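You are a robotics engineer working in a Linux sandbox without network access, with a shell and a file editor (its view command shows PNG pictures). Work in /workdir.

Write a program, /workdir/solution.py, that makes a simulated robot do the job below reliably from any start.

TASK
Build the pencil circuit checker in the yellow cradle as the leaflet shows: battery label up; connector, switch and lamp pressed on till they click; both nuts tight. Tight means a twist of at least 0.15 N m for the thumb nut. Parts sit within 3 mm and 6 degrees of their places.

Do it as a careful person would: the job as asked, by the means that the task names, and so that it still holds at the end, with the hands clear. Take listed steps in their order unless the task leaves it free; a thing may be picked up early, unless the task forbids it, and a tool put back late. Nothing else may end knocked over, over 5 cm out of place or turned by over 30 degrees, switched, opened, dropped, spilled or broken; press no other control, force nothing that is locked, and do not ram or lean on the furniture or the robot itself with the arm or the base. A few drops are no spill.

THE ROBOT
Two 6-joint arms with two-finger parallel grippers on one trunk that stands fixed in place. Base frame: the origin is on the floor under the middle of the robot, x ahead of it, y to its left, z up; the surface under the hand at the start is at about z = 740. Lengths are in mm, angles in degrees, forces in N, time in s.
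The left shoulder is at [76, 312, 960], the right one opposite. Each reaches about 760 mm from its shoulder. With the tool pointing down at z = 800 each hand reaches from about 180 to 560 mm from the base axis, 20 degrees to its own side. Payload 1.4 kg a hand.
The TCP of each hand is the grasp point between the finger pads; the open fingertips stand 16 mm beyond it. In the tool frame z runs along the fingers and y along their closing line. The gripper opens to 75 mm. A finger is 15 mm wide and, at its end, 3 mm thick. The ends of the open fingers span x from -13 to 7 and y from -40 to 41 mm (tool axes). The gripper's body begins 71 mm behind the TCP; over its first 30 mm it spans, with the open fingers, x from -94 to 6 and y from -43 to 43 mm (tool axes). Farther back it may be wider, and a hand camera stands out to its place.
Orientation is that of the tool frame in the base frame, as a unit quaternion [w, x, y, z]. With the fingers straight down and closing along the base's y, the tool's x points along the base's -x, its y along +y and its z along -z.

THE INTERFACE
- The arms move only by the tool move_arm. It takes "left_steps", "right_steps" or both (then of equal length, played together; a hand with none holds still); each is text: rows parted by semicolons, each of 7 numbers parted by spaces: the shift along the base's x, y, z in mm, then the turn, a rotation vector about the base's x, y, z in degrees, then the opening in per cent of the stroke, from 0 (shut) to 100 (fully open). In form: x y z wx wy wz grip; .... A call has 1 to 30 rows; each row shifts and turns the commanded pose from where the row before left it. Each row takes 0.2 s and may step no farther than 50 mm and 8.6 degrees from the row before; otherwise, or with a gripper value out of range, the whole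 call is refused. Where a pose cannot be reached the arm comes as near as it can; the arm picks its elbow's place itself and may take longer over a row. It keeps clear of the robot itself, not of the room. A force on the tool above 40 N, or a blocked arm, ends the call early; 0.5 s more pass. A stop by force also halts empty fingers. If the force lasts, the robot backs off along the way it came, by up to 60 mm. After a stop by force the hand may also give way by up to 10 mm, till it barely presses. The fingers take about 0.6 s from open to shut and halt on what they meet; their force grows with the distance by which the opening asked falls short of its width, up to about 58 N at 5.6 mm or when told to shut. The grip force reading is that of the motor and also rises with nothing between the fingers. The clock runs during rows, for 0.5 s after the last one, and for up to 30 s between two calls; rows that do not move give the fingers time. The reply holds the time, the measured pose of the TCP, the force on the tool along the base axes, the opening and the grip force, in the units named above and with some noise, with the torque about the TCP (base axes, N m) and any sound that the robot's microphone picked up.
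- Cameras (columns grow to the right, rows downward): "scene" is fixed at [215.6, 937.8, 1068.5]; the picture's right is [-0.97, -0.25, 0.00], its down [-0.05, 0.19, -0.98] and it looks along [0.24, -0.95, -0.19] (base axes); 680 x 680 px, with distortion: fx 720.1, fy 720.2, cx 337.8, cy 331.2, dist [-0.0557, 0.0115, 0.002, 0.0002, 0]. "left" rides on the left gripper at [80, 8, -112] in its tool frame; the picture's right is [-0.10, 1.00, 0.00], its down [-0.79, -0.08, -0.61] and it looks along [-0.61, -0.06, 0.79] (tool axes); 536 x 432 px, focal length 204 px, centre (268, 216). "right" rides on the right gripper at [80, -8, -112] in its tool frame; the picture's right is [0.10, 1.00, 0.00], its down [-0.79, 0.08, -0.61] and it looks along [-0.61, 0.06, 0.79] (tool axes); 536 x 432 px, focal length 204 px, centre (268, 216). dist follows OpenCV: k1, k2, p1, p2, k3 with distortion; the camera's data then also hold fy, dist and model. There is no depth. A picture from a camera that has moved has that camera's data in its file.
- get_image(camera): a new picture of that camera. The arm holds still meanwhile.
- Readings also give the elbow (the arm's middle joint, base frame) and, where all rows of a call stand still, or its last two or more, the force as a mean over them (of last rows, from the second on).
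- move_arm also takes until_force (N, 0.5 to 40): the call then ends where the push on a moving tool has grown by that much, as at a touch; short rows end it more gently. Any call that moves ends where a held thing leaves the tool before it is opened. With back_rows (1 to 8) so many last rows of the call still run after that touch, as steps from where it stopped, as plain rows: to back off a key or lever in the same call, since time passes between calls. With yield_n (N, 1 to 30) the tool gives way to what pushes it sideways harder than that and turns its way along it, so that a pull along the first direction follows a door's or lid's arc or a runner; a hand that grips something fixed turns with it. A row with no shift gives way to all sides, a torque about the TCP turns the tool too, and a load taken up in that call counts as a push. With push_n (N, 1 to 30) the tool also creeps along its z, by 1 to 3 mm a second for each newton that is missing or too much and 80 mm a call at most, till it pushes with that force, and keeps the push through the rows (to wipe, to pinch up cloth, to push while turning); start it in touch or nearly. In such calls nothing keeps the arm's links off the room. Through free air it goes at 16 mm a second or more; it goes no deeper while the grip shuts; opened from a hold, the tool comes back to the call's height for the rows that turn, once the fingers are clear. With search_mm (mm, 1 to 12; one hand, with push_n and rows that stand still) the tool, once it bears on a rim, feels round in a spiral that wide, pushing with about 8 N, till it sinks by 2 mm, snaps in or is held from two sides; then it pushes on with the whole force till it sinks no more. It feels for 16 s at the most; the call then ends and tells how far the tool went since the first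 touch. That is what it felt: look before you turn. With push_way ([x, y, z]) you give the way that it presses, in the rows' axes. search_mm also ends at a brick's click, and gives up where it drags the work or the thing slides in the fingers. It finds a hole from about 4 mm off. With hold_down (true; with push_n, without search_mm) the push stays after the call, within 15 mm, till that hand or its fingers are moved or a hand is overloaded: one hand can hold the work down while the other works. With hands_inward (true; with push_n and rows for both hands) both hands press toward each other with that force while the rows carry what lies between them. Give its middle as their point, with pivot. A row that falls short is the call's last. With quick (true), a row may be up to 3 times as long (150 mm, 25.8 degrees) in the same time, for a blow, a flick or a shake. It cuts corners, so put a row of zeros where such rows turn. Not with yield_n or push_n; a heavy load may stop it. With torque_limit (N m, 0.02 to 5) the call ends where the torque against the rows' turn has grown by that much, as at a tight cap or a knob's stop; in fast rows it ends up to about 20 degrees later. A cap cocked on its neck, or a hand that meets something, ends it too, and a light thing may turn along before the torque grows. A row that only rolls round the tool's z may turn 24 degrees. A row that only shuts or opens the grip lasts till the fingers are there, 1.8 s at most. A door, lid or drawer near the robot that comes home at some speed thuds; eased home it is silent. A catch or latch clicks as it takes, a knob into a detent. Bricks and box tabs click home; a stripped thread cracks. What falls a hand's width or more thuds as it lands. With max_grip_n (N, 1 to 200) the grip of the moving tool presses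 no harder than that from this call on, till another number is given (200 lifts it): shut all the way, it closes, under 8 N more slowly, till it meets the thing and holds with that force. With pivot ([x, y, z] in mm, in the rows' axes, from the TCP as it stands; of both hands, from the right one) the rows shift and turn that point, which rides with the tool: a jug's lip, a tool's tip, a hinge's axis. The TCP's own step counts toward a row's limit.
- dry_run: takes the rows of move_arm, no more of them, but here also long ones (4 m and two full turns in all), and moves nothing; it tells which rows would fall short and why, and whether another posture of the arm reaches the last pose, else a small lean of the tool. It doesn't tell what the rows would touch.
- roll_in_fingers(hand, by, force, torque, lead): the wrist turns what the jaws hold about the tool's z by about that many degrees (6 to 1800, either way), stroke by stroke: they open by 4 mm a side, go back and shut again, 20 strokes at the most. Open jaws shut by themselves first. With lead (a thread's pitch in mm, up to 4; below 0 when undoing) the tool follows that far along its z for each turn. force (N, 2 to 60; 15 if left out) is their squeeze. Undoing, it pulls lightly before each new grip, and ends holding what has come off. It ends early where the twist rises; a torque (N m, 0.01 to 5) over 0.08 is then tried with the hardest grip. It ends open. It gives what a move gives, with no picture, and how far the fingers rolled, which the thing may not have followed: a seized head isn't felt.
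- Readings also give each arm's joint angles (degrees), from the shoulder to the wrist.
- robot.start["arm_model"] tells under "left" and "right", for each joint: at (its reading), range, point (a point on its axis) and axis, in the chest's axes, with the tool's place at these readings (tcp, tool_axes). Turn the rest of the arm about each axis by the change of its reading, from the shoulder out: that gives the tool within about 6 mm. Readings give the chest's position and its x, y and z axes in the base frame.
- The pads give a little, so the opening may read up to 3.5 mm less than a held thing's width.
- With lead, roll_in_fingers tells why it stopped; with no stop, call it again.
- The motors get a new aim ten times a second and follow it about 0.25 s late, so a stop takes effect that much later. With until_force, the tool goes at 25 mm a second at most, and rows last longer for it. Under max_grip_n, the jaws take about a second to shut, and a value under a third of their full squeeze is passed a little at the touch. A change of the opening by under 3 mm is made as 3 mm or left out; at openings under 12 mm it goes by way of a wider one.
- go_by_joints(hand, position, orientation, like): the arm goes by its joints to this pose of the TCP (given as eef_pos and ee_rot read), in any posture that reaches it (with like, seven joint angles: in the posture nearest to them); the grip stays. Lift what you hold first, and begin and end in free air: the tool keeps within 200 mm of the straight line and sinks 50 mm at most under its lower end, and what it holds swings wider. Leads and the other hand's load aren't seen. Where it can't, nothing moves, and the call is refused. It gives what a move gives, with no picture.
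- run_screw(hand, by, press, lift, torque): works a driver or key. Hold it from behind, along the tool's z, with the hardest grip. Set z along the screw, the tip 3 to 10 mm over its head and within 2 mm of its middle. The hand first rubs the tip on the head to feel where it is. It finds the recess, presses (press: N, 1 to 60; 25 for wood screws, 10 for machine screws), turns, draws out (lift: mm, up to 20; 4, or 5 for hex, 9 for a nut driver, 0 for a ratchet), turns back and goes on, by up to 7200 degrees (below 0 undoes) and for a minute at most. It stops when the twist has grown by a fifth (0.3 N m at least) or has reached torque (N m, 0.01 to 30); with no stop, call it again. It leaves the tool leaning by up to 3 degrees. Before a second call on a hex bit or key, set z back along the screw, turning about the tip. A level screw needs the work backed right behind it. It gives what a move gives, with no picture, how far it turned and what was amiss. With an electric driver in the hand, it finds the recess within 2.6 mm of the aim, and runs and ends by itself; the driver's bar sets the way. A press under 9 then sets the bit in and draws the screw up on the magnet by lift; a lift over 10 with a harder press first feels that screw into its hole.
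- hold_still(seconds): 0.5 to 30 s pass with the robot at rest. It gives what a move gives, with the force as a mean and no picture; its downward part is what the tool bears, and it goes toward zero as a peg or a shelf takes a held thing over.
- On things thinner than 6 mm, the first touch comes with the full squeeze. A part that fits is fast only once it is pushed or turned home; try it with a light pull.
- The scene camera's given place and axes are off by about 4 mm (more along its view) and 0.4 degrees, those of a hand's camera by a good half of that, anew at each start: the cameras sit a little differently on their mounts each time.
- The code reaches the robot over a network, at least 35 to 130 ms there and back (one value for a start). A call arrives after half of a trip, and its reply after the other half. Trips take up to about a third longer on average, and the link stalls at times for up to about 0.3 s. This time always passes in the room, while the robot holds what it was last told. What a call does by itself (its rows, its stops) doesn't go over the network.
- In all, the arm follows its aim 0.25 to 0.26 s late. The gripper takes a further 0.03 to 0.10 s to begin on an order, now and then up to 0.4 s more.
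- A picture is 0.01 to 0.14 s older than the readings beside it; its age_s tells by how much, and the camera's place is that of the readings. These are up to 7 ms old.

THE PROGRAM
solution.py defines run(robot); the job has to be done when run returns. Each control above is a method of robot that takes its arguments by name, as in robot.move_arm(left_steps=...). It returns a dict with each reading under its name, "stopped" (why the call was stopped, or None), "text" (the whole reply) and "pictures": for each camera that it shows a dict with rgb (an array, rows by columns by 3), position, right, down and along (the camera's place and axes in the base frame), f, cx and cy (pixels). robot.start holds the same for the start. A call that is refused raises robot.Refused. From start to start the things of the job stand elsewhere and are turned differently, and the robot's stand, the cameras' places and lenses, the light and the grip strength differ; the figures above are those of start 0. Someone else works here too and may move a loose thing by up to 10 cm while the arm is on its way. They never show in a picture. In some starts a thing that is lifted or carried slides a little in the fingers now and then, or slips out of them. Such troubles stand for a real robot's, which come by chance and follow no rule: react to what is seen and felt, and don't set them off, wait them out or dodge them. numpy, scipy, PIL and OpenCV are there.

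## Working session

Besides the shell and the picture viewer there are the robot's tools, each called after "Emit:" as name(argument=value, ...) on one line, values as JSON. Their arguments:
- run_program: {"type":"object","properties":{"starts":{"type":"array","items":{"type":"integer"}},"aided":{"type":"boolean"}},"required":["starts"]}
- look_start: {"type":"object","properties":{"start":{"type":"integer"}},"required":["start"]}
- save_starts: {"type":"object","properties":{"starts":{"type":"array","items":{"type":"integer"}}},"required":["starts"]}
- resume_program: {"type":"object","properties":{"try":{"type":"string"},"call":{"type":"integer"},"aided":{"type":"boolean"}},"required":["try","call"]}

Start 0 reads:
t: 0.0
left_eef_pos: [246.7, 479.2, 1005.9]
left_ee_rot: [-0.001, -0.002, 1.0, 0.005]
left_ft_force: [-0.6, 0.5, 0.1]
left_ft_torque: [-0.01, -0.03, 0.03]
left_gripper_width: 75.0
left_grip_force: 0.0
left_joint angles: [-37.5, 4.3, 0.0, 94.2, 81.2, 90.5, -37.2]
left_elbow: [91.9, 323.8, 1223.0]
right_eef_pos: [308.7, -131.1, 970.3]
right_ee_rot: [0.003, -0.003, 1.0, 0.001]
right_ft_force: [-1.3, 0.1, 0.0]
right_ft_torque: [0.0, -0.01, 0.01]
right_gripper_width: 75.0
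right_grip_force: 0.1
right_joint angles: [30.1, 14.1, 0.0, 90.8, 74.7, 90.1, 29.8]
right_elbow: [133.0, -257.9, 1216.0]
chest position: [0.1, -0.1, 960.1]
chest axes: [[1.0, 0.0004, 0.0], [-0.0004, 1.0, 0.0], [0.0, 0.0, 1.0]]
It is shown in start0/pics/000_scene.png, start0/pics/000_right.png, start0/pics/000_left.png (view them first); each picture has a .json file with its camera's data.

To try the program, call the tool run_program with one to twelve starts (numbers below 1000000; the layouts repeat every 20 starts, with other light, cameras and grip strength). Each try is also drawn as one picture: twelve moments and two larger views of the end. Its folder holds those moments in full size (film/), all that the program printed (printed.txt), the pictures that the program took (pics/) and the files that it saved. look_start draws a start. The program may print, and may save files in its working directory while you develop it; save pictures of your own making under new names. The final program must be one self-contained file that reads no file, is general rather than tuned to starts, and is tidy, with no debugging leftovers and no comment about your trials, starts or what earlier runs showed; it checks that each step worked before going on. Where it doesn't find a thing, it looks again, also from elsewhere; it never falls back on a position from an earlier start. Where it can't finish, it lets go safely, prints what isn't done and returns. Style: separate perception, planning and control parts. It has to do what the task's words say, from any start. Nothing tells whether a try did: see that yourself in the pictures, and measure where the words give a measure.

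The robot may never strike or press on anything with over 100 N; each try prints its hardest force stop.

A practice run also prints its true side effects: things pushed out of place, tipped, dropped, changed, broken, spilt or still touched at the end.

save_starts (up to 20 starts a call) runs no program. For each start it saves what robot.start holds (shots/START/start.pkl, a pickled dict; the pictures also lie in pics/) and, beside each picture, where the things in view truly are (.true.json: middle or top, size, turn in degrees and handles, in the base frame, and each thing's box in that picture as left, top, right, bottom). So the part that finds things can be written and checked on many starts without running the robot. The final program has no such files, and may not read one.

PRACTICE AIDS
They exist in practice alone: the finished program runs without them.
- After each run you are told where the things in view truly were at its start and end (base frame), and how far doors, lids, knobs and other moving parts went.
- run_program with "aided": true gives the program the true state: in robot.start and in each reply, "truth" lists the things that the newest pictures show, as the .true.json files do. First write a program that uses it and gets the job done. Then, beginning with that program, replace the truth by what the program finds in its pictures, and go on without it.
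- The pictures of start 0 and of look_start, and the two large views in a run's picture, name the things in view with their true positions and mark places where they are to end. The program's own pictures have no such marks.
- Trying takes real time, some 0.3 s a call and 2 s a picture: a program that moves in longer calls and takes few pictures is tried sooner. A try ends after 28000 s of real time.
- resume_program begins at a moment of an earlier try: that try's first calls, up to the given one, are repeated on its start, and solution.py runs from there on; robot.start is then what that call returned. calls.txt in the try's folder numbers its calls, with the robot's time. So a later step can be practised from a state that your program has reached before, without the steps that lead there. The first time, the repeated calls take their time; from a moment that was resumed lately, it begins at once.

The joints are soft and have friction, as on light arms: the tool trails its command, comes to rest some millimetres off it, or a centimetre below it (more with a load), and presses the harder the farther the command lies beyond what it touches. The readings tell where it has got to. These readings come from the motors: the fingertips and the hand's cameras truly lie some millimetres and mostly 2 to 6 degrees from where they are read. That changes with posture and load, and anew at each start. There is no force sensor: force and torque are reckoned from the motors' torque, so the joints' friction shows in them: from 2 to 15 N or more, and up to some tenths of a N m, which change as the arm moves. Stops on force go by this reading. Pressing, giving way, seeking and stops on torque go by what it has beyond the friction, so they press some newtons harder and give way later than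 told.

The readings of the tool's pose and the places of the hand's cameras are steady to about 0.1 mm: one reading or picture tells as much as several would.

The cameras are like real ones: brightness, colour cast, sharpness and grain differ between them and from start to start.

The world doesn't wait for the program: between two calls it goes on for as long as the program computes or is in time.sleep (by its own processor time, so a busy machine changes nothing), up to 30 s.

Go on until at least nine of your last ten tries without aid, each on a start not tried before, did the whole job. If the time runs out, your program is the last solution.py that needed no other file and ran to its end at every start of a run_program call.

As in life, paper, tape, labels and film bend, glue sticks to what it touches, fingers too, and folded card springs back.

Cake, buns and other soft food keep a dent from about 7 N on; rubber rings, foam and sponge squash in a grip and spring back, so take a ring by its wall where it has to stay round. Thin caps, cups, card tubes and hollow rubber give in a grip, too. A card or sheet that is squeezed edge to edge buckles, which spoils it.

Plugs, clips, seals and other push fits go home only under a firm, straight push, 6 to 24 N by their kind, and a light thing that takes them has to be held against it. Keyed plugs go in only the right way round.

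```bash
cd /workdir && ls -laR . | head -50 && cat start0/pics/*.json; nproc; free -g; python3 -c "import cv2, scipy, numpy; print(cv2.__version__, scipy.__version__, numpy.__version__)"; pip list 2>/dev/null
```

```text
.:
total 16
drwxr-xr-x  4 agent agent 4096 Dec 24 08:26 .
drwxr-xr-x 22 root  root  4096 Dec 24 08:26 ..
drwxr-xr-x  2 agent agent 4096 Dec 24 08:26 pics
drwxr-xr-x  3 agent agent 4096 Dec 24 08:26 start0

./pics:
total 8
drwxr-xr-x 2 agent agent 4096 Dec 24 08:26 .
drwxr-xr-x 4 agent agent 4096 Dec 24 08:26 ..

./start0:
total 12
drwxr-xr-x 3 agent agent 4096 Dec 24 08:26 .
drwxr-xr-x 4 agent agent 4096 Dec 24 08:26 ..
drwxr-xr-x 2 agent agent 4096 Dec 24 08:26 pics

./start0/pics:
total 1328
drwxr-xr-x 2 agent agent   4096 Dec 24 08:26 .
drwxr-xr-x 3 agent agent   4096 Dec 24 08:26 ..
-rw-r--r-- 1 agent agent    197 Jan  1  1970 000_left.json
-rw-r--r-- 1 agent agent 378718 Jan  1  1970 000_left.png
-rw-r--r-- 1 agent agent    198 Jan  1  1970 000_right.json
-rw-r--r-- 1 agent agent 298596 Jan  1  1970 000_right.png
-rw-r--r-- 1 agent agent    274 Jan  1  1970 000_scene.json
-rw-r--r-- 1 agent agent 656708 Jan  1  1970 000_scene.png
{"position": [166.6, 485.7, 1118.9], "right": [0.0914, 0.9958, 0.0092], "down": [0.7881, -0.0781, 0.6106], "along": [0.6087, -0.0486, -0.7919], "f": 203.9, "cx": 268.0, "cy": 216.0, "age_s": 0.107}{"position": [228.5, -139.3, 1082.0], "right": [-0.1033, 0.9946, -0.0006], "down": [0.7821, 0.0816, 0.6178], "along": [0.6145, 0.0633, -0.7863], "f": 203.9, "cx": 268.0, "cy": 216.0, "age_s": 0.099}{"position": [215.6, 937.8, 1068.5], "right": [-0.9689, -0.2474, 0.0], "down": [-0.0477, 0.1868, -0.9812], "along": [0.2428, -0.9507, -0.1928], "f": 720.1, "cx": 337.8, "cy": 331.2, "fy": 720.2, "dist": [-0.0557, 0.0115, 0.002, 0.0002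, 0], "model": "radial", "age_s": 0.085}2
               total        used        free      shared  buff/cache   available
Mem:               3           0           3           0           0           3
Swap:              0           0           0
4.12.0 1.16.1 2.3.5
```

View /workdir/start0/pics/000_scene.png

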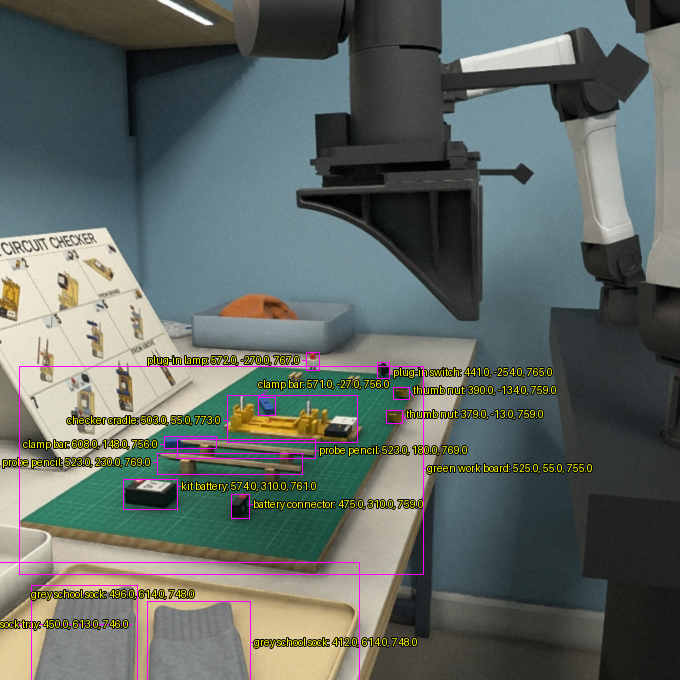

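View /workdir/start0/pics/000_right.png

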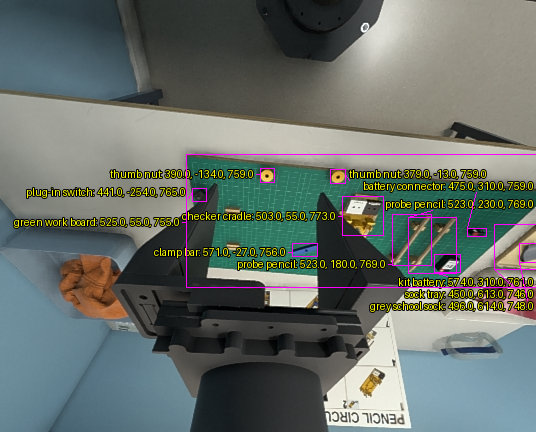

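View /workdir/start0/pics/000_left.png

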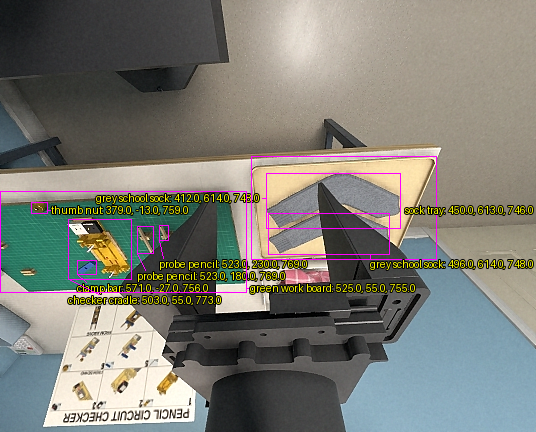

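Emit:
save_starts(starts=[0,1,2,3,4,5,6,7,8,9,10,11,12,13,14,15,16,17,18,19])

```text
shots/0: start.pkl, pics/000_scene.true.json, pics/000_right.true.json, pics/000_left.true.json
shots/1: start.pkl, pics/000_scene.true.json, pics/000_right.true.json, pics/000_left.true.json
shots/2: start.pkl, pics/000_scene.true.json, pics/000_right.true.json, pics/000_left.true.json
shots/3: start.pkl, pics/000_scene.true.json, pics/000_right.true.json, pics/000_left.true.json
shots/4: start.pkl, pics/000_scene.true.json, pics/000_right.true.json, pics/000_left.true.json
shots/5: start.pkl, pics/000_scene.true.json, pics/000_right.true.json, pics/000_left.true.json
shots/6: start.pkl, pics/000_scene.true.json, pics/000_right.true.json, pics/000_left.true.json
shots/7: start.pkl, pics/000_scene.true.json, pics/000_right.true.json, pics/000_left.true.json
shots/8: start.pkl, pics/000_scene.true.json, pics/000_right.true.json, pics/000_left.true.json
shots/9: start.pkl, pics/000_scene.true.json, pics/000_right.true.json, pics/000_left.true.json
shots/10: start.pkl, pics/000_scene.true.json, pics/000_right.true.json, pics/000_left.true.json
shots/11: start.pkl, pics/000_scene.true.json, pics/000_right.true.json, pics/000_left.true.json
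shots/12: start.pkl, pics/000_scene.true.json, pics/000_right.true.json, pics/000_left.true.json
shots/13: start.pkl, pics/000_scene.true.json, pics/000_right.true.json, pics/000_left.true.json
shots/14: start.pkl, pics/000_scene.true.json, pics/000_right.true.json, pics/000_left.true.json
shots/15: start.pkl, pics/000_scene.true.json, pics/000_right.true.json, pics/000_left.true.json
shots/16: start.pkl, pics/000_scene.true.json, pics/000_right.true.json, pics/000_left.true.json
shots/17: start.pkl, pics/000_scene.true.json, pics/000_right.true.json, pics/000_left.true.json
shots/18: start.pkl, pics/000_scene.true.json, pics/000_right.true.json, pics/000_left.true.json
shots/19: start.pkl, pics/000_scene.true.json, pics/000_right.true.json, pics/000_left.true.json
```

Emit:
look_start(start=1)

```text
t: 0.0
left_eef_pos: [254.3, 470.1, 968.9]
left_ee_rot: [-0.001, -0.003, 1.0, 0.005]
left_ft_force: [0.2, -0.1, 0.7]
left_ft_torque: [-0.05, 0.03, 0.0]
left_gripper_width: 75.1
left_grip_force: 0.0
left_joint angles: [-35.2, 4.3, 0.0, 102.6, 72.8, 90.5, -34.9]
left_elbow: [92.8, 323.1, 1222.9]
right_eef_pos: [259.8, -83.0, 1001.4]
right_ee_rot: [0.0, -0.002, 1.0, 0.004]
right_ft_force: [0.1, 0.8, 0.4]
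right_ft_torque: [0.02, -0.01, -0.01]
right_gripper_width: 75.1
right_grip_force: 0.1
right_joint angles: [41.5, 11.8, 0.0, 86.7, 81.2, 89.6, 41.3]
right_elbow: [115.0, -250.9, 1218.1]
chest position: [0.1, -0.0, 960.0]
chest axes: [[1.0, 0.0004, 0.0], [-0.0004, 1.0, 0.0], [0.0, 0.0, 1.0]]
pictures: runs/002_start1/pics/000_scene.png, runs/002_start1/pics/000_right.png, runs/002_start1/pics/000_left.png
```

```bash
cd /workdir && ls shots/0 shots/0/pics && cat shots/0/pics/000_scene.true.json; echo; python3 -c "
import pickle
d=pickle.load(open('shots/0/start.pkl','rb'))
for k,v in d.items():
    if k=='pictures':
        for c,p in v.items(): print(c,{a:(b if a!='rgb' else b.shape) for a,b in p.items()})
    else: print(k,':',v)
"
```

```text
shots/0:
pics
start.pkl

shots/0/pics:
000_left.json
000_left.png
000_left.true.json
000_right.json
000_right.png
000_right.true.json
000_scene.json
000_scene.png
000_scene.true.json
{"time_s": 0.0, "things": [{"name": "kit battery", "centre": [574.0, 310.0, 761.0], "size": [26.0, 18.0, 49.0], "yaw": -90.0, "tilt": 90, "foot_top_z": [752.0, 769.0], "box": [123, 479, 177, 509]}, {"name": "probe pencil", "centre": [523.0, 230.0, 769.0], "size": [7.0, 8.0, 172.0], "yaw": 0.0, "tilt": 90, "foot_top_z": [766.0, 773.0], "box": [157, 453, 302, 474]}, {"name": "probe pencil", "centre": [523.0, 180.0, 769.0], "size": [7.0, 8.0, 172.0], "yaw": 0.0, "tilt": 90, "foot_top_z": [766.0, 773.0], "box": [177, 439, 315, 458]}, {"name": "clamp bar", "centre": [608.0, 148.0, 756.0], "size": [62.0, 14.0, 9.0], "yaw": -160.0, "tilt": 0, "foot_top_z": [752.0, 761.0], "box": [164, 436, 216, 448]}, {"name": "clamp bar", "centre": [571.0, -27.0, 756.0], "size": [62.0, 14.0, 9.0], "yaw": 120.0, "tilt": 0, "foot_top_z": [752.0, 761.0], "box": [258, 397, 275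, 415]}, {"name": "battery connector", "centre": [475.0, 310.0, 759.0], "size": [26.0, 14.0, 10.0], "yaw": -90.0, "tilt": 90, "foot_top_z": [752.0, 766.0], "box": [231, 494, 249, 518]}, {"name": "thumb nut", "centre": [379.0, -13.0, 759.0], "size": [22.0, 22.0, 14.0], "yaw": -135.0, "tilt": 0, "foot_top_z": [752.0, 766.0], "box": [386, 410, 402, 423]}, {"name": "thumb nut", "centre": [390.0, -134.0, 759.0], "size": [22.0, 22.0, 14.0], "yaw": 63.0, "tilt": 0, "foot_top_z": [752.0, 766.0], "box": [393, 387, 409, 399]}, {"name": "plug-in switch", "centre": [441.0, -254.0, 765.0], "size": [20.0, 16.0, 26.0], "yaw": 122.0, "tilt": 0, "foot_top_z": [752.0, 778.0], "box": [377, 362, 389, 378]}, {"name": "plug-in lamp", "centre": [572.0, -270.0, 767.0], "size": [20.0, 16.0, 31.0], "yaw": -27.0, "tilt": 0, "foot_top_z": [752.0, 783.0], "box": [306, 352, 319, 370]}, {"name": "grey school sock", "centre": [412.0, 614.0, 748.0], "corners": [[405.0, 742.0, 749.0], [422.0, 462.0, 750.0], [471.0, 490.0, 751.0], [450.0, 754.0, 749.0]], "top_z": 756.0, "own_corners": [[447.0, 756.0, 749.0], [346.0, 620.0, 749.0], [422.0, 462.0, 750.0], [471.0, 490.0, 751.0]], "lies_open": 1.0, "neck": [416.0, 642.0, 745.0], "box": [147, 601, 250, 685]}, {"name": "checker cradle", "centre": [503.0, 55.0, 773.0], "size": [60.0, 163.0, 42.0], "yaw": -90.0, "tilt": 0, "foot_top_z": [752.0, 794.0], "box": [227, 395, 357, 442]}, {"name": "sock tray", "centre": [450.0, 613.0, 746.0], "size": [350.0, 255.0, 12.0], "yaw": -90.0, "tilt": 0, "foot_top_z": [740.0, 752.0], "box": [-14, 562, 359, 686]}, {"name": "green work board", "centre": [525.0, 55.0, 755.0], "size": [660.0, 300.0, 30.0], "yaw": -90.0, "tilt": 0, "foot_top_z": [740.0, 770.0], "box": [19, 366, 423, 574]}, {"name": "grey school sock", "centre": [496.0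, 614.0, 748.0], "corners": [[489.0, 742.0, 749.0], [506.0, 462.0, 750.0], [555.0, 490.0, 751.0], [534.0, 754.0, 749.0]], "top_z": 756.0, "own_corners": [[531.0, 756.0, 749.0], [430.0, 620.0, 749.0], [506.0, 462.0, 750.0], [555.0, 490.0, 751.0]], "lies_open": 1.0, "neck": [500.0, 642.0, 745.0], "box": [31, 585, 137, 684]}]}
stopped : None
text : t: 0.0
left_eef_pos: [246.7, 479.2, 1005.9]
left_ee_rot: [-0.001, -0.002, 1.0, 0.005]
left_ft_force: [-0.6, 0.5, 0.1]
left_ft_torque: [-0.01, -0.03, 0.03]
left_gripper_width: 75.0
left_grip_force: 0.0
left_joint angles: [-37.5, 4.3, 0.0, 94.2, 81.2, 90.5, -37.2]
left_elbow: [91.9, 323.8, 1223.0]
right_eef_pos: [308.7, -131.1, 970.3]
right_ee_rot: [0.003, -0.003, 1.0, 0.001]
right_ft_force: [-1.3, 0.1, 0.0]
right_ft_torque: [0.0, -0.01, 0.01]
right_gripper_width: 75.0
right_grip_force: 0.1
right_joint angles: [30.1, 14.1, 0.0, 90.8, 74.7, 90.1, 29.8]
right_elbow: [133.0, -257.9, 1216.0]
chest position: [0.1, -0.1, 960.1]
chest axes: [[1.0, 0.0004, 0.0], [-0.0004, 1.0, 0.0], [0.0, 0.0, 1.0]]
t : 0.0
left_eef_pos : [246.7, 479.2, 1005.9]
left_ee_rot : [-0.001, -0.002, 1.0, 0.005]
left_ft_force : [-0.6, 0.5, 0.1]
left_ft_torque : [-0.01, -0.03, 0.03]
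left_gripper_width : 75.0
left_grip_force : 0.0
left_joint angles : [-37.5, 4.3, 0.0, 94.2, 81.2, 90.5, -37.2]
left_elbow : [91.9, 323.8, 1223.0]
right_eef_pos : [308.7, -131.1, 970.3]
right_ee_rot : [0.003, -0.003, 1.0, 0.001]
right_ft_force : [-1.3, 0.1, 0.0]
right_ft_torque : [0.0, -0.01, 0.01]
right_gripper_width : 75.0
right_grip_force : 0.1
right_joint angles : [30.1, 14.1, 0.0, 90.8, 74.7, 90.1, 29.8]
right_elbow : [133.0, -257.9, 1216.0]
chest position : [0.1, -0.1, 960.1]
chest axes : [[1.0, 0.0004, 0.0], [-0.0004, 1.0, 0.0], [0.0, 0.0, 1.0]]
scene {'position': array([ 215.6,  937.8, 1068.5]), 'right': array([-0.9689, -0.2474,  0.    ]), 'down': array([-0.0477,  0.1868, -0.9812]), 'along': array([ 0.2428, -0.9507, -0.1928]), 'f': 720.1, 'cx': 337.8, 'cy': 331.2, 'fy': 720.2, 'dist': array([-0.0557,  0.0115,  0.002 ,  0.0002,  0.    ]), 'model': 'radial', 'age_s': 0.085, 'rgb': (680, 680, 3)}
right {'position': array([ 228.5, -139.3, 1082. ]), 'right': array([-1.033e-01,  9.946e-01, -6.000e-04]), 'down': array([0.7821, 0.0816, 0.6178]), 'along': array([ 0.6145,  0.0633, -0.7863]), 'f': 203.9, 'cx': 268.0, 'cy': 216.0, 'age_s': 0.099, 'rgb': (432, 536, 3)}
left {'position': array([ 166.6,  485.7, 1118.9]), 'right': array([0.0914, 0.9958, 0.0092]), 'down': array([ 0.7881, -0.0781,  0.6106]), 'along': array([ 0.6087, -0.0486, -0.7919]), 'f': 203.9, 'cx': 268.0, 'cy': 216.0, 'age_s': 0.107, 'rgb': (432, 536, 3)}
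arm_model : {'left': {'at': [-37.54, 4.32, 0.0, 94.21, 81.15, 90.51, -37.25], 'range': [[-148.0, 173.0], [-88.0, 118.0], [0.0, 0.0], [2.0, 175.0], [-88.0, 88.0], [2.0, 178.0], [-118.0, 118.0]], 'point': [[60.0, 300.0, -40.9], [75.9, 312.2, 0.0], [75.9, 312.2, 0.0], [91.7, 324.3, 263.2], [290.8, 477.4, 286.2], [322.5, 501.7, 212.4], [291.1, 478.0, 176.9]], 'axis': [[0.0, 0.0, -1.0], [-0.6093, 0.7929, 0.0], [0.0, 0.0, 0.0], [-0.6093, 0.7929, 0.0], [-0.6093, 0.7929, 0.0], [0.7929, 0.6093, 0.0054], [0.0012, -0.0104, 0.9999]], 'slides': [False, False, False, False, False, False, False], 'tcp': [246.9, 479.1, 46.0], 'tool_axes': [[-1.0, -0.0051, 0.0011], [-0.0051, 0.9999, 0.0104], [-0.0012, 0.0104, -0.9999]]}, 'right': {'at': [30.1, 14.11, 0.0, 90.81, 74.69, 90.15, 29.83], 'range': [[-148.0, 173.0], [-88.0, 118.0], [0.0, 0.0], [2.0, 175.0], [-88.0, 88.0], [2.0, 178.0], [-118.0, 118.0]], 'point': [[60.0, -300.0, -40.9], [77.3, -289.9, 0.0], [77.3, -289.9, 0.0], [133.0, -257.7, 256.0], [351.2, -131.2, 250.9], [385.8, -111.2, 177.2], [351.9, -130.9, 141.6]], 'axis': [[0.0, 0.0, 1.0], [-0.5015, 0.8652, 0.0], [0.0, 0.0, 0.0], [-0.5015, 0.8652, 0.0], [-0.5015, 0.8652, 0.0], [-0.8652, -0.5015, -0.0068], [0.0072, 0.0012, -1.0]], 'slides': [False, False, False, False, False, False, False], 'tcp': [308.8, -131.0, 10.3], 'tool_axes': [[-1.0, -0.0047, -0.0072], [-0.0047, 1.0, 0.0012], [0.0072, 0.0012, -1.0]]}}
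```

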